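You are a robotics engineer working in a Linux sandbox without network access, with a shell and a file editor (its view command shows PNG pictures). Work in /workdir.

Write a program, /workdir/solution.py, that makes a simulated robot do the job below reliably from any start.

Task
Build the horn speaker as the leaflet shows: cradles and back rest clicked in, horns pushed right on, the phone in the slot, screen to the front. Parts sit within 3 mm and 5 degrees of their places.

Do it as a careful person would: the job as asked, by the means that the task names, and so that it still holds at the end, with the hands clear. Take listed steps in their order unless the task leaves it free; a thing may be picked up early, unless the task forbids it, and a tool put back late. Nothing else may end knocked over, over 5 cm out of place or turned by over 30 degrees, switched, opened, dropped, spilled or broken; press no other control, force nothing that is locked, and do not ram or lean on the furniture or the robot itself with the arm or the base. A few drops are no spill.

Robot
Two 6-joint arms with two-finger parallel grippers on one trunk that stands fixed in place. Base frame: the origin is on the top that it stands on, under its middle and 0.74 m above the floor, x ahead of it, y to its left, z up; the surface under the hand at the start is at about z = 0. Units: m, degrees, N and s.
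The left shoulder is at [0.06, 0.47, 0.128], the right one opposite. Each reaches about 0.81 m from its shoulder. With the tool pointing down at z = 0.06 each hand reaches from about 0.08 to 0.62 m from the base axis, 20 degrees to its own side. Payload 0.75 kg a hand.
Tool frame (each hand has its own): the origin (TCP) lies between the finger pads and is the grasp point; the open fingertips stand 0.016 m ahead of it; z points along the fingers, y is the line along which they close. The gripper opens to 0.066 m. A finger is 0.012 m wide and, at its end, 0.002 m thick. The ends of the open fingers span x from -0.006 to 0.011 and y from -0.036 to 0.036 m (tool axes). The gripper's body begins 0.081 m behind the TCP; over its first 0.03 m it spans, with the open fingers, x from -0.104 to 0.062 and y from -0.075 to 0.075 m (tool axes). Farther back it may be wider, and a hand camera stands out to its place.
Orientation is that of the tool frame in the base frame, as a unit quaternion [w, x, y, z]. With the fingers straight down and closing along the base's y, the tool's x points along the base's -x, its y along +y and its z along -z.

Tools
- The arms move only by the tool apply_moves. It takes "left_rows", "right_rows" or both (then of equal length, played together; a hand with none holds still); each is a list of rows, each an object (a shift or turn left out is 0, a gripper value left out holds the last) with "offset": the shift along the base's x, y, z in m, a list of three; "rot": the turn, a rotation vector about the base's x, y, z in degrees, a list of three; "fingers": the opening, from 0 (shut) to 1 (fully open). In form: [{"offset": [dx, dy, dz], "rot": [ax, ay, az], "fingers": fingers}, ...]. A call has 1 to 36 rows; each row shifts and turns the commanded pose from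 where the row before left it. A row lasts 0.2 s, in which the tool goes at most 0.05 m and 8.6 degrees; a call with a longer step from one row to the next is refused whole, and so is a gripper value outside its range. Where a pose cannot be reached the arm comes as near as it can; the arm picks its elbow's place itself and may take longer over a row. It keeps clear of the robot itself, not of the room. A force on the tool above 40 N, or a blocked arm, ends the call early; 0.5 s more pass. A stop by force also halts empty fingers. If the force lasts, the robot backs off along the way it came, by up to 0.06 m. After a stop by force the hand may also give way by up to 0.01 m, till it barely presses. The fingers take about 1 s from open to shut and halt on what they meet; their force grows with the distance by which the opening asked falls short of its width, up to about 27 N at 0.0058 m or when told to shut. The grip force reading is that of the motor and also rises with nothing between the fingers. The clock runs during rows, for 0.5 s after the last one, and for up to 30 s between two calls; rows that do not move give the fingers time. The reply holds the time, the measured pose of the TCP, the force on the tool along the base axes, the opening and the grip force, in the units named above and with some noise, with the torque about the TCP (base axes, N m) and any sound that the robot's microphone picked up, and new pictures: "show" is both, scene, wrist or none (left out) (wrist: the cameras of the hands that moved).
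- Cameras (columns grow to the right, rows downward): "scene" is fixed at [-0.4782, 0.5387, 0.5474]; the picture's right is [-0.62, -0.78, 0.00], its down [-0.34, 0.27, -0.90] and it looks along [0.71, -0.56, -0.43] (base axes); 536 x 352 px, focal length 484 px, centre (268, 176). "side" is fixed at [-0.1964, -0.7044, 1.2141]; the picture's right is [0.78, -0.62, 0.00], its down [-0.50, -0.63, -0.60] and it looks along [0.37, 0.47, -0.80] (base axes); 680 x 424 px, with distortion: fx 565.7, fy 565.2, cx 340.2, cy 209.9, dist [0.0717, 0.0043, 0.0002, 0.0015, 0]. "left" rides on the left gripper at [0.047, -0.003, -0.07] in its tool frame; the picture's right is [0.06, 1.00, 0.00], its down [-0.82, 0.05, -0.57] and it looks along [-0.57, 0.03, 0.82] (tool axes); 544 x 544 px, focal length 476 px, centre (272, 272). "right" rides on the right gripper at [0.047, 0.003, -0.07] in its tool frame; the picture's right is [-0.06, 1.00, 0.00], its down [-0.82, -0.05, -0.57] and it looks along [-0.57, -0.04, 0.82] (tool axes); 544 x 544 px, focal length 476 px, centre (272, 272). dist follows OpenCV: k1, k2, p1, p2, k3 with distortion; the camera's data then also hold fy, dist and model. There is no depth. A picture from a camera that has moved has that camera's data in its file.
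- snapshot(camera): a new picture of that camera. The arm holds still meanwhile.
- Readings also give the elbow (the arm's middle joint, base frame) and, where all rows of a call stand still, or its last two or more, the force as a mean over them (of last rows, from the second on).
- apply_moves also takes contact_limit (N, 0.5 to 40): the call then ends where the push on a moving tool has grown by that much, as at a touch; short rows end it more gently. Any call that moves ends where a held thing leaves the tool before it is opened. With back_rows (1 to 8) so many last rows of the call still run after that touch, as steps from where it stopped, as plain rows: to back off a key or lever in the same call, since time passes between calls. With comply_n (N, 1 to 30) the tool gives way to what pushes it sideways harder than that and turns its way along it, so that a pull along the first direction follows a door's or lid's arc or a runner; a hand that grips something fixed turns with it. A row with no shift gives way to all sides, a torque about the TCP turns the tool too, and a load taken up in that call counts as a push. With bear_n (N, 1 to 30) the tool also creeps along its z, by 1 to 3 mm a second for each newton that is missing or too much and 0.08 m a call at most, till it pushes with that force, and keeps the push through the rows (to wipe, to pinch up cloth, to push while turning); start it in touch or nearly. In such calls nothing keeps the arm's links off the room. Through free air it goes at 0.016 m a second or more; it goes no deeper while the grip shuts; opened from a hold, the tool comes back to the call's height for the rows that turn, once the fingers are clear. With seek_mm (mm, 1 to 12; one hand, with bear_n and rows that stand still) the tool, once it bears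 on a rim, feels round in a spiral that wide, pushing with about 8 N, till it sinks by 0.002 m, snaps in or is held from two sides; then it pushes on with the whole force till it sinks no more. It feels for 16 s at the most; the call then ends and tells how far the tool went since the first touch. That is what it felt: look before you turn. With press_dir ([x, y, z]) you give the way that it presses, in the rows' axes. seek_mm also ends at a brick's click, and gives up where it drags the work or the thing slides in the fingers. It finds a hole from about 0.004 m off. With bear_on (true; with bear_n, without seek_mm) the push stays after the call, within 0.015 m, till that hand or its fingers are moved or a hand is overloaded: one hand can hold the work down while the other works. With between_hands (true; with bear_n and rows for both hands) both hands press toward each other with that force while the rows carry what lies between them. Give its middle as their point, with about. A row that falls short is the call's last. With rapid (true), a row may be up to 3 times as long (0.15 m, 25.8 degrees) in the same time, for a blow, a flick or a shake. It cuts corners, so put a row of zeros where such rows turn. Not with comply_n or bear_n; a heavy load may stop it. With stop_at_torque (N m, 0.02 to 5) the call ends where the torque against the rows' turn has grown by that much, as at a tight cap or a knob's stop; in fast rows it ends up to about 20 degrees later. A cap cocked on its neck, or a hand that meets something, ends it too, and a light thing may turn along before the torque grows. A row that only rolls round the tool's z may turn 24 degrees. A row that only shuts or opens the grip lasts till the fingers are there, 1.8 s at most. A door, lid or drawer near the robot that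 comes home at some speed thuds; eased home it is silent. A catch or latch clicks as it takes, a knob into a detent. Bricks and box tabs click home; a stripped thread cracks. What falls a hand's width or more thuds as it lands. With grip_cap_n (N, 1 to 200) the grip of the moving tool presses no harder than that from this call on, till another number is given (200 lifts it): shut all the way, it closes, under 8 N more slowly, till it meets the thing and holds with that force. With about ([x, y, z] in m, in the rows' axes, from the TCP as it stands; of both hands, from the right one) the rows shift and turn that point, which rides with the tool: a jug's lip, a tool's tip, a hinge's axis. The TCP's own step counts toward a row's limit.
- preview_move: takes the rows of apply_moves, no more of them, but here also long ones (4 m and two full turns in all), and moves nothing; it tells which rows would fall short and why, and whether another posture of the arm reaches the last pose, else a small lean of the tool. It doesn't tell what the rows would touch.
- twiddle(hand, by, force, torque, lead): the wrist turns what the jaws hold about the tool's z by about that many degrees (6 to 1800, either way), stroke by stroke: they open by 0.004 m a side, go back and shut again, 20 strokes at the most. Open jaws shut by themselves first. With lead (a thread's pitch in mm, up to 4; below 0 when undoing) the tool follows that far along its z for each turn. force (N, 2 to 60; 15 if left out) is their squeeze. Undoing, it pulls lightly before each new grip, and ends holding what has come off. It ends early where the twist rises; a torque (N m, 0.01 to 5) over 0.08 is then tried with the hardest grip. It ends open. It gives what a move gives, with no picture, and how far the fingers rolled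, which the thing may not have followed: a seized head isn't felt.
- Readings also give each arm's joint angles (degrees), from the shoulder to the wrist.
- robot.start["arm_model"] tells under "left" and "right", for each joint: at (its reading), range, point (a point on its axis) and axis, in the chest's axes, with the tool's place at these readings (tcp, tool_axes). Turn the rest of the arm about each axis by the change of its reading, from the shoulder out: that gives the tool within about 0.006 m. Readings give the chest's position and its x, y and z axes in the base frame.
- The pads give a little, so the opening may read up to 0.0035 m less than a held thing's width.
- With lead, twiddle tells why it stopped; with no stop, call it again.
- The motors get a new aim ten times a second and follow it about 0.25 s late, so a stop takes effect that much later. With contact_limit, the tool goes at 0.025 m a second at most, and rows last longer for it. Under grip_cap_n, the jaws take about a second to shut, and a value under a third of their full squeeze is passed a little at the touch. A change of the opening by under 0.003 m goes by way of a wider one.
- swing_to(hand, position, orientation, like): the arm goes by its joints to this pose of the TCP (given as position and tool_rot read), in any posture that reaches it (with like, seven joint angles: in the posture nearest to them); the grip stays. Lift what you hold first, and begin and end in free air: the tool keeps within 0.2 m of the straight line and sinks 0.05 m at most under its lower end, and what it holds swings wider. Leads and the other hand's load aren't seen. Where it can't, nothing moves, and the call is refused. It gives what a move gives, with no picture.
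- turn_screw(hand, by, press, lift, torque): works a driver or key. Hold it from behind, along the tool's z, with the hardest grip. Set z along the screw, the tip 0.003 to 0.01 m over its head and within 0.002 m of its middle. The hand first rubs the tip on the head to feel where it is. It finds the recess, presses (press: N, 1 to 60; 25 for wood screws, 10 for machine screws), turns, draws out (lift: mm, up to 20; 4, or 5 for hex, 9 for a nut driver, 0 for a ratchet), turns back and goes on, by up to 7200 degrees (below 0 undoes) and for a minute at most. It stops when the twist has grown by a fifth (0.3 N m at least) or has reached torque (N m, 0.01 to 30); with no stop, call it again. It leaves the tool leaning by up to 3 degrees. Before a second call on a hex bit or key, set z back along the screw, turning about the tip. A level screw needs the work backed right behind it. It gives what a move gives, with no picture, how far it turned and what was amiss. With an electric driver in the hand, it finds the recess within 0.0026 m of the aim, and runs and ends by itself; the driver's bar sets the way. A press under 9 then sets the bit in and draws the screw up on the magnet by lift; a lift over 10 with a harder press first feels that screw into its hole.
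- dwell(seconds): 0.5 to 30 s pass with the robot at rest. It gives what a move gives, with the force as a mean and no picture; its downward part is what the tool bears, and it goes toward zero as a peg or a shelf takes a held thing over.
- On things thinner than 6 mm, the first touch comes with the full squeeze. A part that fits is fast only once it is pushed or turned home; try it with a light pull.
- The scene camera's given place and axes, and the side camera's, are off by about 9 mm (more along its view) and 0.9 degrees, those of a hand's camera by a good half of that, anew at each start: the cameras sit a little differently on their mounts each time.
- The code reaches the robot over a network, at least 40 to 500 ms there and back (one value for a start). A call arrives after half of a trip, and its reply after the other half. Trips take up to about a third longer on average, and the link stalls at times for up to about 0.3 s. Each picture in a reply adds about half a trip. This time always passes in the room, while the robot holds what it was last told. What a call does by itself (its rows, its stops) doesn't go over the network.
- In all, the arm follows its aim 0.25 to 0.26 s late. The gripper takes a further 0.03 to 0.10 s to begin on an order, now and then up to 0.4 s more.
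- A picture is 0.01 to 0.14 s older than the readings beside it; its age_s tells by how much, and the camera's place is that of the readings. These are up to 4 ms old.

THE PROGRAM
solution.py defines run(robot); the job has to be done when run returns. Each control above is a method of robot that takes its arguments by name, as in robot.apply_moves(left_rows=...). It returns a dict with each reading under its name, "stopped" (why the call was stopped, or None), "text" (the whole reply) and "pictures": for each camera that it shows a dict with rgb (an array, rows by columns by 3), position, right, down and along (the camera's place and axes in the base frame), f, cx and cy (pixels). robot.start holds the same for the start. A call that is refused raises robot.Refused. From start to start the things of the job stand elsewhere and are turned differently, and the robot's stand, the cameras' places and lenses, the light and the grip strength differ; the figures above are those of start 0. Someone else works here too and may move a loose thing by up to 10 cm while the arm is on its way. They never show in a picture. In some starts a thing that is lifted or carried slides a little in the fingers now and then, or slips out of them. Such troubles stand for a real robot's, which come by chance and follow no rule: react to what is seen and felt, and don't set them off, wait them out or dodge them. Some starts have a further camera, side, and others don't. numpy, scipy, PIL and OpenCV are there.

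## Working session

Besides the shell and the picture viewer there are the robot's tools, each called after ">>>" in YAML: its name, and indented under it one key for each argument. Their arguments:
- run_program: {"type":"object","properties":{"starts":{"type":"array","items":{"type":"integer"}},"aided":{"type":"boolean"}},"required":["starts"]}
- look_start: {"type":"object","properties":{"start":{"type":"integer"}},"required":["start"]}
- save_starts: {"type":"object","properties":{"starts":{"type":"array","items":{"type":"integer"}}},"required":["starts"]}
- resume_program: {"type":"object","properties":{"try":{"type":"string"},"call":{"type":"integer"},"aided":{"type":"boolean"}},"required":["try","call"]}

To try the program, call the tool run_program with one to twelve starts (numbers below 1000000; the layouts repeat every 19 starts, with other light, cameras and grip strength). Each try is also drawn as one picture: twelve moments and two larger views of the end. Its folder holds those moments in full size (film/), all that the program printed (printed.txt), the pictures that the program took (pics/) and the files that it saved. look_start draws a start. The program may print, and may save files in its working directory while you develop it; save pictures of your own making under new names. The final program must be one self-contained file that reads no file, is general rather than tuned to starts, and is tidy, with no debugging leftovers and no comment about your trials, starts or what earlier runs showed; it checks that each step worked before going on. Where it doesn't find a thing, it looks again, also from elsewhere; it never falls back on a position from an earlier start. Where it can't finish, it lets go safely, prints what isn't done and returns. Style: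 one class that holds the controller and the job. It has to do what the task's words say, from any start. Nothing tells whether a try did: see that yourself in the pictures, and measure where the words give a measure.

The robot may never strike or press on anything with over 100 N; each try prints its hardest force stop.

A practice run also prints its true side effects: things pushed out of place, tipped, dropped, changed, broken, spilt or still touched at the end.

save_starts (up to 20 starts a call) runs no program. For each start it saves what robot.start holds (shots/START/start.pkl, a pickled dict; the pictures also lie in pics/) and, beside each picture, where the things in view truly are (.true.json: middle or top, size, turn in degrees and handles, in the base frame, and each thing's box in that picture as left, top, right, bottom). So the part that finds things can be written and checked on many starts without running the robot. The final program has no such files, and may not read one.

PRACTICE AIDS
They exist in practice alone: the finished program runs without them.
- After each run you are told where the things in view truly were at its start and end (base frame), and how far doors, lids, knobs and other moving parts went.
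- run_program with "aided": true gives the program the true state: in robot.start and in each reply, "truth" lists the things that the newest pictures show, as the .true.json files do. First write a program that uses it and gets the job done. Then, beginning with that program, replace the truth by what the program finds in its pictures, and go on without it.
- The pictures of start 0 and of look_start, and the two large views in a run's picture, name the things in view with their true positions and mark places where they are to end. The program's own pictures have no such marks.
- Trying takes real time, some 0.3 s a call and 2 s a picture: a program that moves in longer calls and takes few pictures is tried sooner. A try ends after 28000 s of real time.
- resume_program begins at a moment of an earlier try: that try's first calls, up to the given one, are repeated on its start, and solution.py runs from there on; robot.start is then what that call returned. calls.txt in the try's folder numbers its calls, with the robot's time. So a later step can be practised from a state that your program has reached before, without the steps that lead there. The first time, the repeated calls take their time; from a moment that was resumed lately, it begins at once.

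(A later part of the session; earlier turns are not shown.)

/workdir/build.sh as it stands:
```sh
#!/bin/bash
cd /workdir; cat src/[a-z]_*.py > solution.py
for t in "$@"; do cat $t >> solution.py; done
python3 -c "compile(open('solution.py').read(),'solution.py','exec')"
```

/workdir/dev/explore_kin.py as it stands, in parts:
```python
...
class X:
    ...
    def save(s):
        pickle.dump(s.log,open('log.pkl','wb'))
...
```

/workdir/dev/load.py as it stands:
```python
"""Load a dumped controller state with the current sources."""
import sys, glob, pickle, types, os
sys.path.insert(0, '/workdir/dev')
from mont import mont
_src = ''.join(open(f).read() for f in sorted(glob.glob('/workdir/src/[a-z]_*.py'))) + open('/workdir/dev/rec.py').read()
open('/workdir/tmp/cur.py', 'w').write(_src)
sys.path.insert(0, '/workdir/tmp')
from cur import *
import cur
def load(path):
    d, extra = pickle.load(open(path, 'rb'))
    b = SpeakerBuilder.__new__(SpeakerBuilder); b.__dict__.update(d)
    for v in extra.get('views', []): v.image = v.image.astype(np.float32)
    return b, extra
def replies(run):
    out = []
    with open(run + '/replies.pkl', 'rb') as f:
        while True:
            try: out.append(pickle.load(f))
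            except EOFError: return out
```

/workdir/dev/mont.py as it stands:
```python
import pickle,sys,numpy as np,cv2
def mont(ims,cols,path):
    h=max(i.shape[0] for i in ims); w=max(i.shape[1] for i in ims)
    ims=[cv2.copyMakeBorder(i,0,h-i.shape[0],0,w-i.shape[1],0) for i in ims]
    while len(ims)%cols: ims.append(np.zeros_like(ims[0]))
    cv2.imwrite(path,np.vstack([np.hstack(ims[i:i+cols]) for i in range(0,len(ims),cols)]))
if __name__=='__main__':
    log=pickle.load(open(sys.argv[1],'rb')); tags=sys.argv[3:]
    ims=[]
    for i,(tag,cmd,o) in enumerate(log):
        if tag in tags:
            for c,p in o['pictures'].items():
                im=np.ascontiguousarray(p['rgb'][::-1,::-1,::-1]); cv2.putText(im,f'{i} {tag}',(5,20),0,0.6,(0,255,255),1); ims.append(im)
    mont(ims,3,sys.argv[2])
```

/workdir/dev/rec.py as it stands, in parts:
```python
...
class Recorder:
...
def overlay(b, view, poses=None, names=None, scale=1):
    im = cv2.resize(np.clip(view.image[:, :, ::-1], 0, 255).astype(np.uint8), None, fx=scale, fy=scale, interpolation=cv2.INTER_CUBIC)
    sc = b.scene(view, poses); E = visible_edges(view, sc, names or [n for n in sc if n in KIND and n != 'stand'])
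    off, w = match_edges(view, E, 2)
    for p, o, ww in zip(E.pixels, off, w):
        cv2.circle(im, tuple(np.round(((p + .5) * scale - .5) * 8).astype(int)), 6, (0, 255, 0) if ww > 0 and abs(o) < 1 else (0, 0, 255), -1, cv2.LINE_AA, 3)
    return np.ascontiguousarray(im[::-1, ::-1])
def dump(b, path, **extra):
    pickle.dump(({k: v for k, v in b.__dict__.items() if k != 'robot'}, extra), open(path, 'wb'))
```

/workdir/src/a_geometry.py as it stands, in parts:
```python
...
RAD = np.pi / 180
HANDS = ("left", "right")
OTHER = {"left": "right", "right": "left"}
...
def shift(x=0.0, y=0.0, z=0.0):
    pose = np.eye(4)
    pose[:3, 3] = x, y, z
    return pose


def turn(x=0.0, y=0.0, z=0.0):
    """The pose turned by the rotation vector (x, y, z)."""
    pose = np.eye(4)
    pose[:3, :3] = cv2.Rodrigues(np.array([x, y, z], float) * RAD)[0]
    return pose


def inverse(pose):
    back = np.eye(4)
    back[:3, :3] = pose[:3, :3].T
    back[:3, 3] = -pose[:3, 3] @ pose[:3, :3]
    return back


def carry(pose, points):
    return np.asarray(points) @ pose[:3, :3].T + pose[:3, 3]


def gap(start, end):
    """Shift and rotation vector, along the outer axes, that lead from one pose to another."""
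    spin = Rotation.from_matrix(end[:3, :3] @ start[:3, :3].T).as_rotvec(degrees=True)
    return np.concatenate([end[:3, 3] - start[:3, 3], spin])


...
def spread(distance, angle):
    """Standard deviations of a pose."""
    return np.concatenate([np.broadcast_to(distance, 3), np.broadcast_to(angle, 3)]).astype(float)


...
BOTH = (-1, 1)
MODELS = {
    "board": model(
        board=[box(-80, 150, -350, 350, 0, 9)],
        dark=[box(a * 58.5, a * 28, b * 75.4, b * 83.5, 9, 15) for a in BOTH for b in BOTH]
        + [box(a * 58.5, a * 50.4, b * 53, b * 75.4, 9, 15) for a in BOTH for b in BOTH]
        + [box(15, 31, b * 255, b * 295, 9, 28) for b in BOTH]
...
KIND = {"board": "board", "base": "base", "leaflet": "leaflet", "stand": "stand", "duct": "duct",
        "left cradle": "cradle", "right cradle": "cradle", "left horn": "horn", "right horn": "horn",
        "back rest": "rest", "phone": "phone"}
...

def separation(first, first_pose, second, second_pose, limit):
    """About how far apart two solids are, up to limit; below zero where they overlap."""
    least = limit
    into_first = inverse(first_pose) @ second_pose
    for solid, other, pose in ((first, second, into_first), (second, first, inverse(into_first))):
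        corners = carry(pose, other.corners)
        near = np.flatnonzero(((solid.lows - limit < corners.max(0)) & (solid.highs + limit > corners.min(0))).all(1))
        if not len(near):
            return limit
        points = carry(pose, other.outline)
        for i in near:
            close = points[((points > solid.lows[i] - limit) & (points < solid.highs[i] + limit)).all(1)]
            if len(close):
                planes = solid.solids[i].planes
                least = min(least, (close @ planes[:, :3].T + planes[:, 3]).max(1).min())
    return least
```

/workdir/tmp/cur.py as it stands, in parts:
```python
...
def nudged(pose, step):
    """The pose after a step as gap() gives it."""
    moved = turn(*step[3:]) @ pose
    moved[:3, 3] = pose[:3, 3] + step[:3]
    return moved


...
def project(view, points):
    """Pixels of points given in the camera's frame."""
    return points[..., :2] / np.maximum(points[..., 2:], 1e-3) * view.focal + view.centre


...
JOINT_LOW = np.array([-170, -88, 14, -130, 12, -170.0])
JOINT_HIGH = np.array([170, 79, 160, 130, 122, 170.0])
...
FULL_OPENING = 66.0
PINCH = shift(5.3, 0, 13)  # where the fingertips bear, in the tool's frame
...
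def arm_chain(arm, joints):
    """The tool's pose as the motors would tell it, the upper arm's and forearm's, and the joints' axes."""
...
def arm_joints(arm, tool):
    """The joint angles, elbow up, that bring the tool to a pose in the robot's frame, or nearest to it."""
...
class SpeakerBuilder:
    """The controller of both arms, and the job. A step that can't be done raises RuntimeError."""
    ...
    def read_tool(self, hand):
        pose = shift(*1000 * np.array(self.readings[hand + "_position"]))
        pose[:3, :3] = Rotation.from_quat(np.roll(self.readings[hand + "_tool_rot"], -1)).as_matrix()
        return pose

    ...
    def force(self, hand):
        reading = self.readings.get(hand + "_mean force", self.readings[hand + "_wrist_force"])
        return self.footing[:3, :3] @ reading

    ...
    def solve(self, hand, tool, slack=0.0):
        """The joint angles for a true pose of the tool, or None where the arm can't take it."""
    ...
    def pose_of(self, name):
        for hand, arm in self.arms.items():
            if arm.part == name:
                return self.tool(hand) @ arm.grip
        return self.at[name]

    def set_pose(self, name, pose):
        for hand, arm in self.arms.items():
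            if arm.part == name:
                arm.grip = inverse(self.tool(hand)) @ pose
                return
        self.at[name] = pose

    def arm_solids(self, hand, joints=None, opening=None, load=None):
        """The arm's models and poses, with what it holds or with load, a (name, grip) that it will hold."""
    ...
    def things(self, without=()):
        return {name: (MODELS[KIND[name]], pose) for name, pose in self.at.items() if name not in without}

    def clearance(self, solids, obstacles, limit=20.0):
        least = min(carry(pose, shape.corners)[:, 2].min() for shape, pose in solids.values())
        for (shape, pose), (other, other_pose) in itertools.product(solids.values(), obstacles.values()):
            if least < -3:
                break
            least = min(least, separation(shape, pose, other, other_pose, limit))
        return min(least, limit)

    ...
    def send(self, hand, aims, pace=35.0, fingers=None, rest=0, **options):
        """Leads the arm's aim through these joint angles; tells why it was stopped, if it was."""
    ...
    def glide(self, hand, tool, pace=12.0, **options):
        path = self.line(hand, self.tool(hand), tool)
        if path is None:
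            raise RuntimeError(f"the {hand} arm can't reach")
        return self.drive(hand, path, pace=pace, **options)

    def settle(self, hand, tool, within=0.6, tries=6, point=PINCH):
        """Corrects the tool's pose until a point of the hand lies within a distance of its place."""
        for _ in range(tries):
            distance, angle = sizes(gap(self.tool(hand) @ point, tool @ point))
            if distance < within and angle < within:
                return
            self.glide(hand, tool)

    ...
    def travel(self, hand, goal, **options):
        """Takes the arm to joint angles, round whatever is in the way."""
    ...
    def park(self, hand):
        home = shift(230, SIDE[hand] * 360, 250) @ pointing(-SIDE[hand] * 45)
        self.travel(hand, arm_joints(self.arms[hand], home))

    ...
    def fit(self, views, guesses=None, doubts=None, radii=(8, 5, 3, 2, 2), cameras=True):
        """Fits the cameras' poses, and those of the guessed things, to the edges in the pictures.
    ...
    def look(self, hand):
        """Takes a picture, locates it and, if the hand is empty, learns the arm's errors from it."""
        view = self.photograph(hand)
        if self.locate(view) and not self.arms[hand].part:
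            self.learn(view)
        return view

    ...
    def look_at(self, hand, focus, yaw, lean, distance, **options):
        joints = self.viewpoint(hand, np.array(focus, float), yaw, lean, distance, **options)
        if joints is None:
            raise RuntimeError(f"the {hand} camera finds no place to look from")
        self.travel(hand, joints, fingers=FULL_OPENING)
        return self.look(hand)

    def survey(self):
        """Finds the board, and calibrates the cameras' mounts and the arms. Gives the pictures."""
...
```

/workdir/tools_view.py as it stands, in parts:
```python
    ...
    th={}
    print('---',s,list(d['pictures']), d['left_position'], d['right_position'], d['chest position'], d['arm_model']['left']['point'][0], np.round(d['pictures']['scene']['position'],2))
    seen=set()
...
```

```bash
cd /workdir && python3 - <<'EOF'
p='src/a_geometry.py'
s=open(p).read()
s=s.replace('''

def separation(first''','''
PLACES = {  # where the parts belong on the base, in the leaflet's order
    "left cradle": shift(0, 43, 13), "right cradle": shift(0, -43, 13), "duct": shift(0, 0, 69),
    "left horn": shift(0, 92.5, 69) @ turn(z=-90), "right horn": shift(0, -92.5, 69) @ turn(z=90),
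    "back rest": shift(35, 0, 13), "phone": shift(0, 0, 49),
}

ALIKE = {  # turns that leave a part as it is
    "cradle": [turn(), turn(z=180)], "duct": [turn(), turn(z=180)], "rest": [turn()], "phone": [turn()],
    "horn": [turn(x=angle) for angle in (0, 90, 180, -90)],
}

GRASPS = {  # the point to pinch, the axis along which the fingers close, the width there, and a cost
    "cradle": [((0, 0, 17), 1, 6, 0)] + [((a * 30, 0, 46), 0, 15.5, 4) for a in BOTH],
    "duct": [((0, y, -2), 0, 44, abs(y) / 15) for y in (0, -15, 15, -57, 57)],
    "horn": [((26, 0, 0), axis, 50, 0) for axis in (1, 2)],
    "rest": [((0, 0, z), 1, 44, abs(z - 65) / 20) for z in (65, 80, 95, 112)],
    "phone": [((0, 0, 98), 0, 8, 0)] + [((0, 0, z), 1, 58, 2 + abs(z - 85) / 20) for z in (70, 85, 105)],
}


def separation(first''')
open(p,'w').write(s)
EOF
cat > src/g_handling.py <<'EOF'
    # ---------------------------------------------------------------------------------- handling

    def strain(self, hand, tool):
        """How awkward a pose of the tool is for the arm; infinite where it can't be taken."""
        joints = self.solve(hand, tool) if tool[2, 2] < -0.3 else None
        if joints is None:
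            return np.inf
        lean = np.arccos(np.clip(-tool[2, 2], -1, 1)) / RAD
        tight = np.minimum(joints - JOINT_LOW, JOINT_HIGH - joints)
        return (lean / 25) ** 2 + (np.clip(1 - tight / 25, 0, 1) ** 2).sum() * 3 + abs(joints[5]) / 200

    def room(self, hand, name, tool, grip, width, obstacles):
        """The opening with which the hand best fits round a part, and the room that it then has."""
        joints = self.solve(hand, tool)
        part = {name: (MODELS[KIND[name]], tool @ grip)}
        solids = self.arm_solids(hand, joints, width + 3, load=(None, None))
        if self.clearance(solids, part, 2) < 0.5:
            return 0, -np.inf
        options = []
        for play in (10, 7, 4):
            opening = min(width + 2 * play, FULL_OPENING)
            clear = self.clearance(self.arm_solids(hand, joints, opening, load=(None, None)), obstacles, 8)
            options.append((min(clear, (opening - width) / 2), opening))
            if clear >= play or clear >= 8:
                break
        clear, opening = max(options)
        return opening, clear

    def choose_grasp(self, name, places, hands=HANDS):
        """The best way to take a part from where it is to one of these poses, or None."""
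        kind, source = KIND[name], self.at[name]
        obstacles = self.things([name])
        options = []
        for (point, axis, width, cost), angle, side in itertools.product(GRASPS[kind], range(0, 360, 10), BOTH):
            across = side * np.eye(3)[axis]
            along = turn(*across * angle)[:3, :3] @ np.roll(across, 1)
            pinch = shift(*point)
            pinch[:3, :3] = np.array([np.cross(across, along), across, along]).T
            grip = PINCH @ inverse(pinch)
            for hand in hands:
                first = cost + self.strain(hand, source @ inverse(grip)) / 2
                for place in places if np.isfinite(first) else ():
                    total = first + self.strain(hand, place @ inverse(grip))
                    if np.isfinite(total):
                        options.append(SimpleNamespace(hand=hand, grip=grip, width=width, place=place, cost=total))
        best = None
        for grasp in sorted(options, key=lambda option: option.cost):
            if best and grasp.cost >= best.cost:
                break
            hand, tool = grasp.hand, source @ inverse(grasp.grip)
            grasp.opening, clear = self.room(hand, name, tool, grasp.grip, grasp.width, obstacles)
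            if clear < 1.5:
                continue
            end = grasp.place @ inverse(grasp.grip)
            grasp.parting, end_clear = self.room(hand, name, end, grasp.grip, grasp.width, obstacles)
            ways = [self.solve(hand, pose) for pose in (tool @ shift(z=-55), shift(z=50) @ tool, shift(z=45) @ end)]
            if end_clear < 2 or any(joints is None for joints in ways):
                continue
            grasp.cost += (max(6 - clear, 0) + max(6 - end_clear, 0)) / 1.5
            if not best or grasp.cost < best.cost:
                best = grasp
        return best

    def pick(self, name, grasp):
        """Looks at a part from close by, takes it and lifts it clear."""
        hand, arm = grasp.hand, self.arms[grasp.hand]
        self.travel(hand, self.solve(hand, self.at[name] @ inverse(grasp.grip) @ shift(z=-55)), fingers=FULL_OPENING)
        view = self.look(hand)
        found = self.fit([view], {name: self.at[name]}, {name: spread(1.5, 1.5)}, cameras=False)[name]
        if found.share < 0.4:
            raise RuntimeError(f"the {name} isn't where it was")
        self.at[name] = found.pose
        tool = found.pose @ inverse(grasp.grip)
        self.grip(hand, grasp.opening)
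        self.settle(hand, tool @ shift(z=-35), within=1.5, tries=2)
        if self.glide(hand, tool, contact_limit=10):
            raise RuntimeError(f"the {hand} hand met something on its way to the {name}")
        self.settle(hand, tool, within=1.0, tries=2)
        self.grip(hand, 0)
        if not grasp.width - 4.5 < self.opening(hand) < grasp.width + 1.5:
            raise RuntimeError(f"the fingers missed the {name}")
        arm.part, arm.grip = name, inverse(self.tool(hand)) @ self.at.pop(name)
        if self.glide(hand, shift(z=50) @ self.tool(hand)):
            raise RuntimeError(f"the {name} didn't come up freely")

    def watch(self, hand, focus, yaws, place):
        """Measures how a hand holds its part, with the other hand's camera from several sides."""
        name, watcher = self.arms[hand].part, OTHER[hand]
        avoid = [self.arm_solids(hand, self.solve(hand, place @ inverse(self.arms[hand].grip), slack=8))]
        views = [self.look_at(watcher, focus, yaw, 20, 210, avoid=avoid, subject=[name]) for yaw in yaws]
        found = self.fit(views, {name: self.pose_of(name), "base": self.at["base"]},
                         {name: spread(3, 3), "base": spread((0.3, 0.3, 0.01), (0.01, 0.01, 0.2))})
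        self.set_pose(name, found[name].pose)
        self.at["base"] = found["base"].pose
        return found, views

EOF
cat >> dev/rec.py <<'EOF'
def checkpoint(b, label, **extra):
    dump(b, f'ck_{label}.pkl', n=b.robot.n, **extra); print('checkpoint', label, 'call', b.robot.n)
def restore(cls, robot, path):
    d, extra = pickle.load(open(path, 'rb'))
    b = cls.__new__(cls); b.__dict__.update(d); b.robot = Recorder(robot); b.robot.n = extra['n']; b.readings = robot.start
    return b, extra
def truth_pose(b, name):
    t = [t for t in b.robot.start['truth'] if name in t['name']][0]
    bs = [t for t in b.robot.start['truth'] if 'speaker base' in t['name']][0]['centre']
    c = 1000 * (np.array(t['centre']) - [bs[0], bs[1], 0])
    return shift(*c) @ turn(z=t['yaw'] + 90)
def save_views(b, views, label):
    for i, v in enumerate(views): cv2.imwrite(f'{label}_{i}.png', overlay(b, v, scale=2))
EOF
cat > dev/t1.py <<'EOF'
def run(robot):
    b = SpeakerBuilder(Recorder(robot))
    b.survey()
    b.at['duct'] = truth_pose(b, 'duct'); b.at['leaflet'] = truth_pose(b, 'leaflet') @ shift(z=-133)
    b.park('left')
    name = 'left cradle'
    t0 = time.process_time()
    g = b.choose_grasp(name, [PLACES[name] @ a for a in ALIKE['cradle']])
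    print('grasp', g.hand, g.cost, g.opening, g.parting, b.solve(g.hand, b.at[name] @ inverse(g.grip)), b.solve(g.hand, g.place @ inverse(g.grip)), 'cpu', time.process_time() - t0)
    b.pick(name, g); h = g.hand
    print('opening', b.opening(h), gap(g.grip, b.arms[h].grip))
    hover = shift(z=16) @ g.place
    b.travel(h, b.solve(h, shift(z=45) @ g.place @ inverse(b.arms[h].grip)))
    b.glide(h, hover @ inverse(b.arms[h].grip))
    g0 = b.arms[h].grip
    f, views = b.watch(h, hover[:3, 3], (-50, -130), g.place)
    print(f[name].share, f[name].count, f[name].spread, 'moved in hand', gap(g0, b.arms[h].grip), 'base', gap(np.eye(4), b.at['base']))
    save_views(b, views, 'w')
    checkpoint(b, 'hover', g=g, views=views)
EOF
./build.sh dev/rec.py dev/t1.py; python3 - <<'EOF'
import sys,time; sys.path.insert(0,'/workdir/dev')
from load import *
for r in ('008_start8','008_start0'):
    b,e=load('runs/'+r+'/state.pkl')
    b.at['duct']=shift(110,245,35)
    for name in PLACES:
        t=time.time()
        g=b.choose_grasp(name,[PLACES[name]@a for a in ALIKE[KIND[name]]])
        if g: print(name,g.hand,'%.1f'%g.cost,g.opening,g.parting,carry(inverse(g.grip),PINCH[:3,3]),inverse(g.grip)[:3,2],b.solve(g.hand, b.at[name] @ inverse(g.grip)).round(), b.solve(g.hand, g.place @ inverse(g.grip)).round(),'%.1fs'%(time.time()-t))
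        else: print(name,None)
        b.at[name]=PLACES[name]
EOF
```

```text
left cradle right 0.5 26 20 [ 0.  0. 17.] [ 0.  0. -1.] [ 47.  17. 110.   0.  52.  44.] [76. 43. 69.  0. 68. 73.] 0.7s
right cradle right 0.4 26 20 [ 0.  0. 17.] [ 0.  0. -1.] [ 39.  11. 118.   0.  50.  36.] [73. 29. 92.  0. 58. 70.] 0.5s
duct left 0.2 64 64 [ 0. -0. -2.] [ 0. -0. -1.] [-48.  20. 104.  -3.  57.  43.] [-75.  49.  50.  -3.  83.  15.] 0.9s
left horn left 0.2 66.0 66.0 [26.  0.  0.] [ 0.  0. -1.] [-57.   5. 119.  -3.  58. -56.] [-74.  36.  73.  -3.  73.  17.] 0.1s
right horn right 0.2 66.0 66.0 [26.  0.  0.] [ 0.  0. -1.] [ 48.  -8. 132.   0.  56.  45.] [ 72.  22.  94.   0.  63. -21.] 0.1s
back rest left 2.0 64 64 [ 0.  0. 95.] [ 0.  0. -1.] [-60.  42.  54.  -2.  84. -59.] [-71.  50.  40.  -3.  91. -70.] 1.2s
phone right 0.2 28 28 [ 0.  0. 98.] [ 0.  0. -1.] [ 57.  29.  76.   0.  74. -36.] [ 75.  29.  68.   0.  82. -18.] 0.5s
left cradle right 2.1 20 20 [ 0.  0. 17.] [ 0.  0. -1.] [56. 29. 92.  1. 60. 59.] [ 78.  66.  26.   0.  88. -98.] 0.7s
right cradle right 0.5 20 20 [ 0.  0. 17.] [ 0.  0. -1.] [ 51.  22. 102.   1.  56.  54.] [75. 45. 65.  1. 71. 79.] 0.5s
duct left 0.2 64 64 [ 0. -0. -2.] [ 0. -0. -1.] [-39.  11. 117.   6.  53.  50.] [-76.  32.  79.   6.  70.  14.] 0.8s
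left horn left 0.2 66.0 66.0 [26.  0.  0.] [ 0.  0. -1.] [-47.  -8. 132.   6.  57. -48.] [-73.  21.  95.   6.  65.  16.] 0.1s
right horn right 0.2 66.0 66.0 [26.  0.  0.] [ 0.  0. -1.] [ 60.   7. 116.   1.  57.  64.] [ 75.  38.  68.   0.  74. -11.] 0.1s
back rest left 2.0 64 64 [ 0.  0. 95.] [ 0.  0. -1.] [-57.  28.  79.   7.  74. -58.] [-71.  32.  72.   5.  78. -72.] 0.8s
phone left 0.2 28 28 [ 0.  0. 98.] [ 0. -0. -1.] [-65.  54.  33.   6.  93.  24.] [-76.  29.  69.   5.  84.  14.] 0.5s
```

>>> run_program:
  starts: [5]
  aided: true

```text
start 5: the program ran to its end; ended at 85 s after 31 calls; force stops 0; side effects: sp cheek0 is still touched; picture: runs/009_start5/film.png
truly, at the start (base frame, m): grey sound duct middle [0.293, 0.2, 0.035], turned -90.0 degrees; orange horn middle [0.17, 0.23, 0.053], turned -90.0 degrees; orange horn middle [0.171, -0.32, 0.053], turned -90.0 degrees; teal phone middle [0.303, -0.11, 0.071], turned -90.0 degrees; notched cradle middle [0.283, -0.235, 0.04], turned -90.0 degrees; notched cradle middle [0.283, -0.29, 0.04], turned -90.0 degrees; padded back rest middle [0.293, 0.025, 0.073], turned -90.0 degrees; speaker parts board middle [0.215, -0.045, 0.022], turned -90.0 degrees; speaker leaflet middle [0.487, -0.028, 0.133], turned -90.0 degrees; slotted speaker base middle [0.18, -0.045, 0.015], turned -90.0 degrees
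truly, at the end (base frame, m): grey sound duct middle [0.293, 0.2, 0.035], turned -90.0 degrees; orange horn middle [0.17, 0.23, 0.053], turned -90.0 degrees; orange horn middle [0.171, -0.32, 0.053], turned -90.0 degrees; teal phone middle [0.303, -0.11, 0.071], turned -90.0 degrees; notched cradle middle [0.181, -0.005, 0.053], turned -90.0 degrees; notched cradle middle [0.283, -0.29, 0.04], turned -90.0 degrees; padded back rest middle [0.293, 0.025, 0.073], turned -90.0 degrees; slotted speaker base middle [0.18, -0.045, 0.015], turned -90.0 degrees; speaker parts board middle [0.215, -0.045, 0.022], turned -90.0 degrees; speaker leaflet middle [0.487, -0.028, 0.133], turned -90.0 degrees
grasp right 0.4951513637457433 26 20 [ 44.81  17.06 109.76   0.02  55.24  46.58] [74.09 42.38 69.35  0.24 70.28 75.74] cpu 0.7336122100000004
opening 5.0 [ 0.02 -0.86  0.57 -0.03 -0.14  0.02]
0.6952380952380952 292 [0.16 0.24 0.2  0.54 0.28 0.35] moved in hand [-0.35  1.02 -1.32  0.42 -0.22 -0.14] base [-0.01  0.05  0.   -0.    0.   -0.02]
checkpoint hover call 31
```

```bash
cd /workdir && python3 - <<'EOF'
import sys,time; sys.path.insert(0,'/workdir/dev')
from load import *
b,e=load('runs/009_start5/ck_hover.pkl')
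ims=[]
for v in e['views']:
    im=overlay(b,v,scale=1.5)[::-1,::-1].copy()
    for n,(sh,pose) in v.other.items():
        if n in KIND: continue
        L=carry(inverse(v.pose)@pose,sh.points); P=project(v,L)[L[:,2]>10]*1.5
        for p in P:
            if abs(p).max()<3000: cv2.circle(im,tuple(p.astype(int)),1,(255,255,0),-1)
    ims.append(im[::-1,::-1].copy())
mont(ims,2,'tmp/v.png'); print(b.pose_of('left cradle')[:3,3])
EOF
```

```text
[ 1.39 39.53 23.38]
```

View /workdir/tmp/v.png

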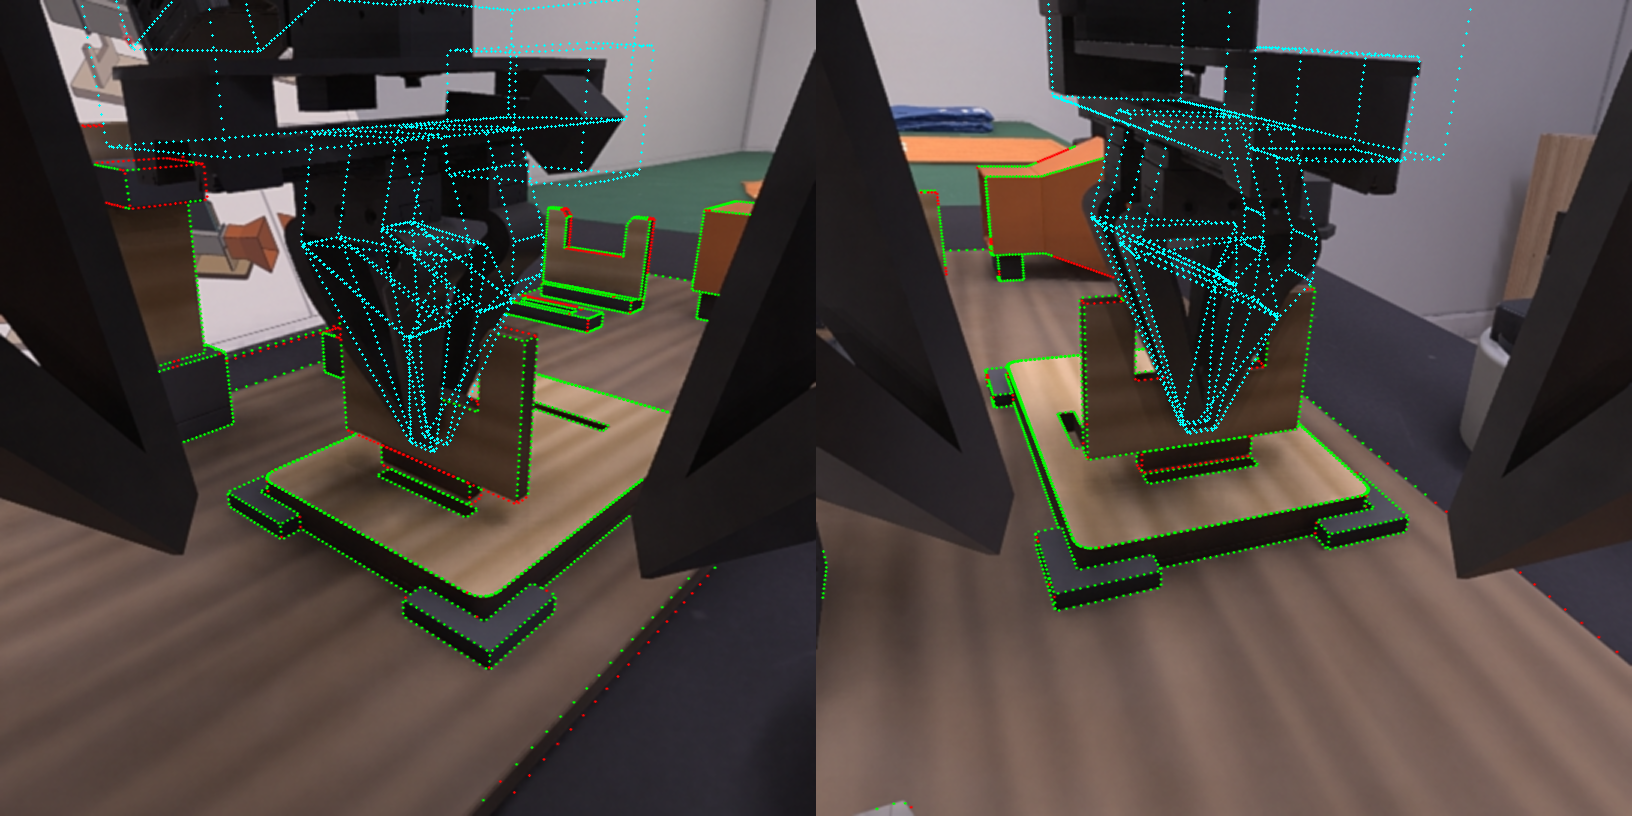

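```bash
cd /workdir && python3 - <<'EOF'
import sys,time; sys.path.insert(0,'/workdir/dev')
from load import *
b,e=load('runs/009_start5/ck_hover.pkl')
R=replies('runs/009_start5')
h='right'; arm=b.arms[h]; print(arm.band)
b.readings=R[0][2]; cmd=b.read_tool(h)
for i,(n,kw,o) in enumerate(R):
    b.readings=o
    for r in kw.get(h+'_rows',[]):
        cmd=nudged(cmd,np.r_[np.array(r['offset'])*1000,r.get('rot',[0,0,0])])
    if i>15: print(i,'%.1f'%o['time_s'],len(kw.get(h+'_rows',[])),[k for k in kw if 'rows' not in k],'q',b.joints(h),'cmd-q',arm_joints(arm,cmd)-b.joints(h),'F',np.array(o[h+'_wrist_force']),o['stopped'])
EOF
```

```text
[0.34 0.57 0.49 0.15 0.08 0.33]
16 48.5 26 [] q [ 45.6   11.79 104.64  -0.96  66.84  47.84] cmd-q [-0.86  1.   -0.02  0.54 -0.4  -0.51] F [ 0.  -1.1  2. ] None
17 49.4 1 ['show'] q [ 45.37  11.84 104.62  -0.89  66.73  47.81] cmd-q [-0.62  0.95  0.    0.46 -0.28 -0.47] F [0.5 0.8 0.7] None
18 51.1 2 [] q [ 45.37  11.82 104.71  -0.88  66.66  47.92] cmd-q [-0.62  0.97 -0.09  0.46 -0.21 -0.58] F [-0.7  0.   2. ] None
19 52.3 3 [] q [ 45.21  13.96 106.29   0.51  62.26  46.79] cmd-q [-0.59  1.09 -0.04  0.39 -0.43 -0.77] F [-0.5  1.   1.9] None
20 54.4 5 ['contact_limit'] q [ 45.02  17.63 109.41   0.63  55.06  46.37] cmd-q [-0.4   1.22 -0.24  0.14 -0.19 -0.55] F [-0.1  1.6  1.7] None
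21 55.4 2 [] q [ 45.24  17.64 109.41   0.05  55.05  47.04] cmd-q [ 0.05  0.09 -1.16  0.55  0.   -0.67] F [-0.3  0.4 -0.5] None
22 56.1 1 [] q [ 45.25  17.67 109.05   0.64  55.38  46.59] cmd-q [ 0.04 -0.04 -0.94  0.37 -0.12 -0.82] F [-0.6 -0.1 -1.2] None
23 57.6 2 [] q [ 45.3   17.64 108.99   0.54  55.55  46.59] cmd-q [-0.01 -0.02 -0.88  0.46 -0.29 -0.82] F [-0.1  0.  -0.2] None
24 59.6 7 [] q [ 45.28  12.7  104.47   0.57  64.77  46.4 ] cmd-q [ 0.01 -0.18 -1.09  0.24  0.21  0.08] F [ 0.7  0.5 -1.9] None
25 66.6 31 [] q [74.63 40.46 64.1   0.17 77.97 75.85] cmd-q [-0.25  0.44 -0.21  0.8  -0.05 -0.5 ] F [0.4 0.3 0.7] None
26 68.0 4 [] q [74.39 42.03 67.09  0.28 73.44 75.9 ] cmd-q [-0.66  0.51 -0.24  1.25 -0.18 -0.68] F [0.4 0.2 0.8] None
27 74.1 0 [] q [74.32 42.05 67.38  0.36 73.27 75.7 ] cmd-q [-0.59  0.49 -0.54  1.17 -0.01 -0.48] F [-0.4 -0.2  0.8] None
28 74.9 0 ['show'] q [74.32 42.04 67.42  0.36 73.24 75.7 ] cmd-q [-0.59  0.5  -0.58  1.17  0.02 -0.47] F [-0.6  0.   0.5] None
29 83.8 0 [] q [74.25 42.2  67.48  0.42 73.27 75.84] cmd-q [-0.52  0.34 -0.64  1.12 -0.01 -0.61] F [-0.9 -0.2  0.3] None
30 84.6 0 [] q [74.25 42.19 67.52  0.42 73.24 75.84] cmd-q [-0.52  0.36 -0.68  1.12  0.02 -0.61] F [0.2 0.3 0.5] None
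31 85.4 0 ['show'] q [74.25 42.19 67.53  0.42 73.23 75.84] cmd-q [-0.52  0.35 -0.69  1.12  0.03 -0.61] F [-0.2  0.   0.3] None
```

```bash
cd /workdir && cat > dev/t2.py <<'EOF'
def run(robot):
    b, e = restore(SpeakerBuilder, robot, '/workdir/runs/009_start5/ck_hover.pkl')
    h = 'right'; arm = b.arms[h]; log = []
    def hold(n):
        for i in range(n):
            b.send(h, [], rest=1 if i < 6 else 6); log.append((b.readings['time_s'], *arm.aim, *b.joints(h)))
    hold(8)
    a0 = arm.aim.copy()
    for d in ([1, -2, -2, 1, 1, 1], [0, -1, -1, 0, 0, 0], [1, -2, -2, 1, 1, 1], [.7, -1.7, -1.7, .7, .7, .7], [.4, -1.4, -1.4, .4, .4, .4], [0, -1, -1, 0, 0, 0]):
        b.send(h, [a0 + d]); log.append((b.readings['time_s'], *arm.aim, *b.joints(h)))
        hold(16)
    np.save('log.npy', log)
EOF
./build.sh dev/rec.py dev/t2.py
```

```text
(no output)
```

>>> resume_program:
  try: "009_start5"
  call: 31

```text
start 5: the program ran to its end; ended at 237 s after 110 calls; force stops 0; side effects: sp cheek0 is still touched; picture: runs/010_start5/film.png
truly, at the start (base frame, m): grey sound duct middle [0.293, 0.2, 0.035], turned -90.0 degrees; orange horn middle [0.17, 0.23, 0.053], turned -90.0 degrees; orange horn middle [0.171, -0.32, 0.053], turned -90.0 degrees; teal phone middle [0.303, -0.11, 0.071], turned -90.0 degrees; notched cradle middle [0.283, -0.235, 0.04], turned -90.0 degrees; notched cradle middle [0.283, -0.29, 0.04], turned -90.0 degrees; padded back rest middle [0.293, 0.025, 0.073], turned -90.0 degrees; speaker parts board middle [0.215, -0.045, 0.022], turned -90.0 degrees; speaker leaflet middle [0.487, -0.028, 0.133], turned -90.0 degrees; slotted speaker base middle [0.18, -0.045, 0.015], turned -90.0 degrees
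truly, at the end (base frame, m): grey sound duct middle [0.293, 0.2, 0.035], turned -90.0 degrees; orange horn middle [0.17, 0.23, 0.053], turned -90.0 degrees; orange horn middle [0.171, -0.32, 0.053], turned -90.0 degrees; teal phone middle [0.303, -0.11, 0.071], turned -90.0 degrees; notched cradle middle [0.183, 0.002, 0.066], turned -91.0 degrees; notched cradle middle [0.283, -0.29, 0.04], turned -90.0 degrees; padded back rest middle [0.293, 0.025, 0.073], turned -90.0 degrees; slotted speaker base middle [0.18, -0.045, 0.015], turned -90.0 degrees; speaker parts board middle [0.215, -0.045, 0.022], turned -90.0 degrees; speaker leaflet middle [0.487, -0.028, 0.133], turned -90.0 degrees
```

```bash
cd /workdir; python3 -c "import matplotlib; print(matplotlib.__version__)"; cat > dev/plot.py <<'EOF'
import numpy as np, cv2
def plot(t, series, path, W=1400, H=170):
    """series: list of (label, [arrays])"""
    ims=[]
    for label, ys in series:
        im=np.full((H,W,3),255,np.uint8); lo=min(np.min(y) for y in ys); hi=max(np.max(y) for y in ys)+1e-9
        for y,c in zip(ys,[(0,0,255),(200,0,0),(0,150,0),(0,0,0)]):
            P=np.c_[(t-t[0])/(t[-1]-t[0])*(W-20)+10,H-10-(np.array(y)-lo)/(hi-lo)*(H-30)].astype(np.int32)
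            cv2.polylines(im,[P],False,c,1,cv2.LINE_AA)
            for p in P: cv2.circle(im,tuple(p),2,c,-1)
        cv2.putText(im,f'{label} [{lo:.2f},{hi:.2f}] t {t[0]:.0f}..{t[-1]:.0f}',(5,14),0,.5,(0,0,0)); im[-1]=0; ims.append(im)
    cv2.imwrite(path,np.vstack(ims))
EOF
python3 - <<'EOF'
import sys; sys.path.insert(0,'/workdir/dev')
from plot import *
L=np.load('runs/010_start5/log.npy')
plot(L[:,0],[(f'j{j}',[L[:,1+j],L[:,7+j]]) for j in range(6)],'tmp/v.png')
EOF
```

```text
Traceback (most recent call last):
  File "<string>", line 1, in <module>
    import matplotlib; print(matplotlib.__version__)
    ^^^^^^^^^^^^^^^^^
ModuleNotFoundError: No module named 'matplotlib'
```

View /workdir/tmp/v.png

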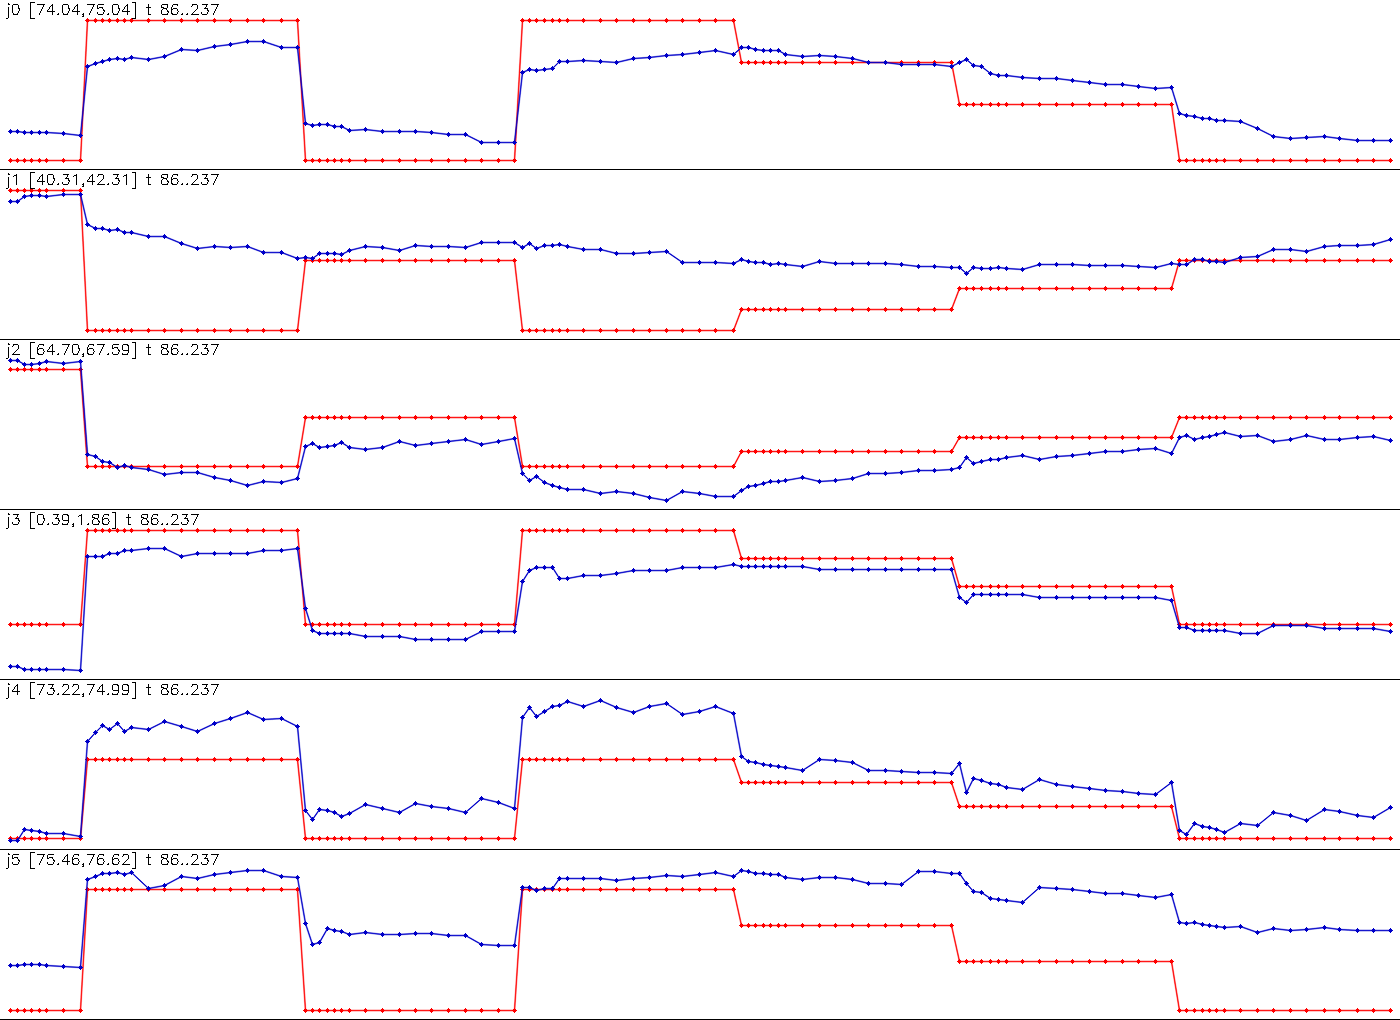

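```bash
cd /workdir && python3 - <<'EOF'
import sys; sys.path.insert(0,'/workdir/dev')
from load import *
from plot import *
b,e=load('runs/009_start5/ck_hover.pkl'); arm=b.arms['right']
L=np.load('runs/010_start5/log.npy'); R=replies('runs/010_start5')[1:]
J=np.array([o['right_joint angles'] for _,_,o in R])[:,[0,1,3,4,5,6]]
P=np.array([o['right_position'] for _,_,o in R])*1000
A=np.array([arm_chain(arm,a).tool[:3,3] for a in L[:,1:7]])
print(J[0],L[0,7:])
J=J+np.round((L[:,7:]-J).mean(0),1)*0
S=[(f'j{j}',[L[:,1+j]-L[0,1+j],L[:,7+j]-L[0,7+j],(J[:,j]-J[0,j])*np.sign(np.corrcoef(J[:,j],L[:,7+j])[0,1])]) for j in (1,2,3,4)]
S+=[('xyz'[k],[A[:,k],P[:,k]]) for k in range(3)]
plot(L[:,0],S,'tmp/v.png',H=150)
EOF
```

```text
[74.3 31.  78.7  0.4 73.3 75.8] [74.24 42.15 67.59  0.42 73.22 75.83]
```

View /workdir/tmp/v.png

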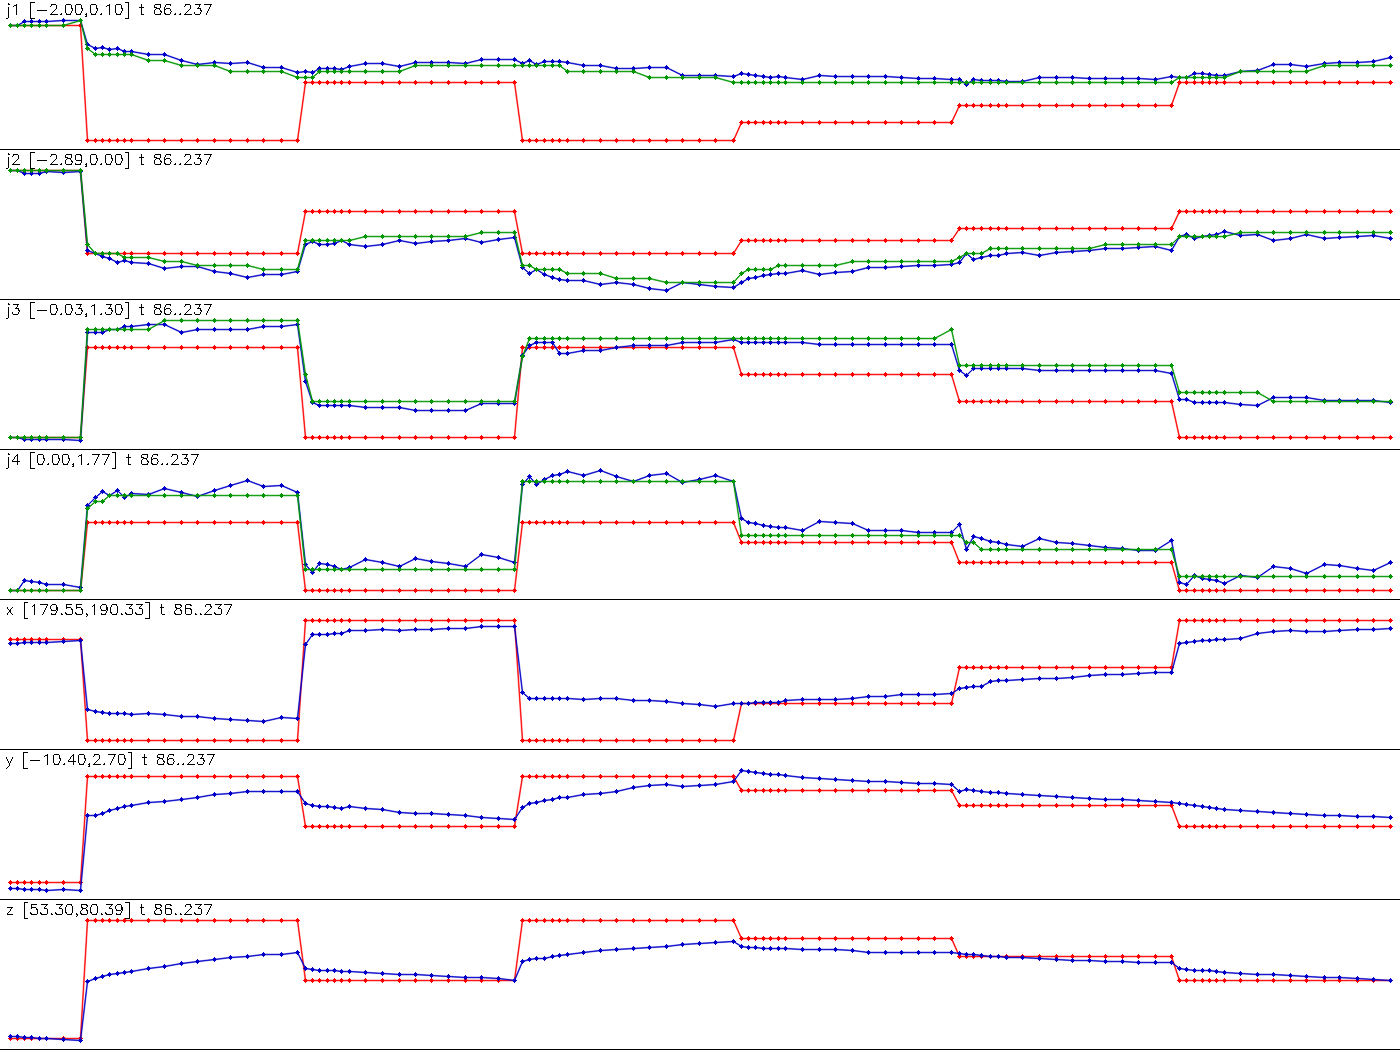

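```bash
cd /workdir
cat > dev/t2.py <<'EOF'
def extra(o):
    return {k: v for k, v in o.items() if not k.startswith(('left', 'right', 'chest')) and k not in ('text', 'pictures', 'truth', 'time_s') and v is not None}
def run(robot):
    b, e = restore(SpeakerBuilder, robot, '/workdir/runs/009_start5/ck_hover.pkl')
    h = 'right'; arm = b.arms[h]; name = arm.part; place = e['g'].place
    def st(tag): print(tag, '%.1f' % b.readings['time_s'], gap(place, b.pose_of(name)), 'F', b.force(h), b.opening(h), extra(b.readings))
    for dx, dy in ((0, 1.5), (1.5, -1.5), (0, 0)):
        T = lambda z: shift(dx, dy, z) @ place @ inverse(arm.grip)
        b.settle(h, T(13), within=0.5, tries=5); st('hover')
        b.glide(h, T(5), pace=1.5, contact_limit=3); st('touch')
        b.send(h, [], rest=2, bear_n=8, seek_mm=4); st('seek')
        if b.glide(h, shift(z=10) @ b.tool(h), contact_limit=6): st('stuck'); break
EOF
./build.sh dev/rec.py dev/t2.py
```

```text
(no output)
```

>>> resume_program:
  try: "009_start5"
  call: 31

```text
start 5: the program ran to its end; ended at 144 s after 24 calls; force stops 0; side effects: sp cheek0 is still touched; picture: runs/011_start5/film.png
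truly, at the start (base frame, m): grey sound duct middle [0.293, 0.2, 0.035], turned -90.0 degrees; orange horn middle [0.17, 0.23, 0.053], turned -90.0 degrees; orange horn middle [0.171, -0.32, 0.053], turned -90.0 degrees; teal phone middle [0.303, -0.11, 0.071], turned -90.0 degrees; notched cradle middle [0.283, -0.235, 0.04], turned -90.0 degrees; notched cradle middle [0.283, -0.29, 0.04], turned -90.0 degrees; padded back rest middle [0.293, 0.025, 0.073], turned -90.0 degrees; speaker parts board middle [0.215, -0.045, 0.022], turned -90.0 degrees; speaker leaflet middle [0.487, -0.028, 0.133], turned -90.0 degrees; slotted speaker base middle [0.18, -0.045, 0.015], turned -90.0 degrees
truly, at the end (base frame, m): grey sound duct middle [0.293, 0.2, 0.035], turned -90.0 degrees; orange horn middle [0.17, 0.23, 0.053], turned -90.0 degrees; orange horn middle [0.171, -0.32, 0.053], turned -90.0 degrees; teal phone middle [0.303, -0.11, 0.071], turned -90.0 degrees; notched cradle middle [0.176, -0.003, 0.052], turned -89.0 degrees; notched cradle middle [0.283, -0.29, 0.04], turned -90.0 degrees; padded back rest middle [0.293, 0.025, 0.073], turned -90.0 degrees; slotted speaker base middle [0.182, -0.045, 0.018], turned -90.0 degrees; speaker parts board middle [0.215, -0.045, 0.022], turned -90.0 degrees; speaker leaflet middle [0.487, -0.028, 0.133], turned -90.0 degrees
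hover 89.5 [ 0.62  1.22 15.02  0.04 -0.02 -0.06] F [ 0.5  -0.01  1.  ] 4.8 {}
touch 92.0 [ 0.06  0.64  6.09 -0.08 -0.13  0.17] F [ 0.09 -1.    0.2 ] 4.8 {}
seek 94.0 [-0.02  1.17  0.52  0.38 -0.15  0.28] F [ 0.1  -1.74  7.28] 4.8 {'stopped': 'stopped in row 2 (right hand): it sank and bears again, or is held from two sides; the commanded pose is now the measured one', 'the right tool went since the first touch': [0.0001, 0.0, -0.0008], 'heard': 'snap', 'stopped in row 2 (right hand)': 'it sank and bears again, or is held from two sides; the commanded pose is now the measured one'}
hover 99.4 [ 1.04 -0.58 12.74  0.27 -0.04  0.16] F [-0.82 -1.49 -0.3 ] 4.8 {}
touch 102.0 [ 2.41 -1.67  7.34  0.26  0.08 -0.3 ] F [0.9  0.39 0.2 ] 4.8 {}
seek 117.9 [ 4.33  0.48  3.22 -0.89 -0.   -1.09] F [-0.79 -1.18  7.66] 4.8 {'stopped': 'stopped in row 2 (right hand): it sank and bears again, or is held from two sides; the commanded pose is now the measured one', 'the right tool went since the first touch': [0.0017, 0.0027, -0.0033], 'stopped in row 2 (right hand)': 'it sank and bears again, or is held from two sides; the commanded pose is now the measured one'}
hover 123.3 [ 1.48  2.39 12.42  0.15 -0.14 -0.29] F [1.55 4.58 0.7 ] 4.8 {}
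touch 125.3 [ 1.29  1.22 11.14  0.38 -0.14 -0.41] F [-0.78  1.61  2.3 ] 4.8 {'stopped': "stopped in row 7 (right hand): the force on the tool changed by as much as was asked; the commanded pose now lies on the row's line, as far along as the tool got", 'stopped in row 7 (right hand)': "the force on the tool changed by as much as was asked; the commanded pose now lies on the row's line, as far along as the tool got"}
seek 142.5 [ 1.27  0.84  7.4   1.18 -0.52  1.08] F [ 0.13 -1.39  8.43] 4.8 {'the right tool went since the first touch': [-0.0001, -0.0009, -0.0033]}
```

```bash
cd /workdir && cat > dev/t2.py <<'EOF'
def run(robot):
    b, e = restore(SpeakerBuilder, robot, '/workdir/runs/009_start5/ck_hover.pkl')
    h = 'right'; arm = b.arms[h]; name = arm.part; place = e['g'].place
    P = lambda: gap(place, b.pose_of(name))
    for dx, dy in [(0, y) for y in (-2.5, -2, -1.5, -1, -.5, 0, .5, 1, 1.5, 2, 2.5, 3)] + [(x, .5) for x in (-3, -2, -1.5, -1, 1, 1.5, 2, 3)]:
        T = lambda z: shift(dx, dy, z) @ place @ inverse(arm.grip)
        b.glide(h, T(17)); b.glide(h, T(12), pace=3); b.glide(h, T(10.5), pace=3); p0 = P()
        s = b.glide(h, T(5), pace=1.5, contact_limit=3); p1 = P()
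        print((dx, dy), p0[[0, 1, 2, 5]], '->', p1[[0, 1, 2, 5]], 'F', b.force(h), bool(s), b.readings.get('heard'))
        if b.readings.get('heard'): break
        b.glide(h, shift(z=10) @ b.tool(h))
    f, views = b.watch(h, place[:3, 3], (-130, -50), place)
    print(gap(e['g'].grip, arm.grip))
EOF
./build.sh dev/rec.py dev/t2.py
```

```text
(no output)
```

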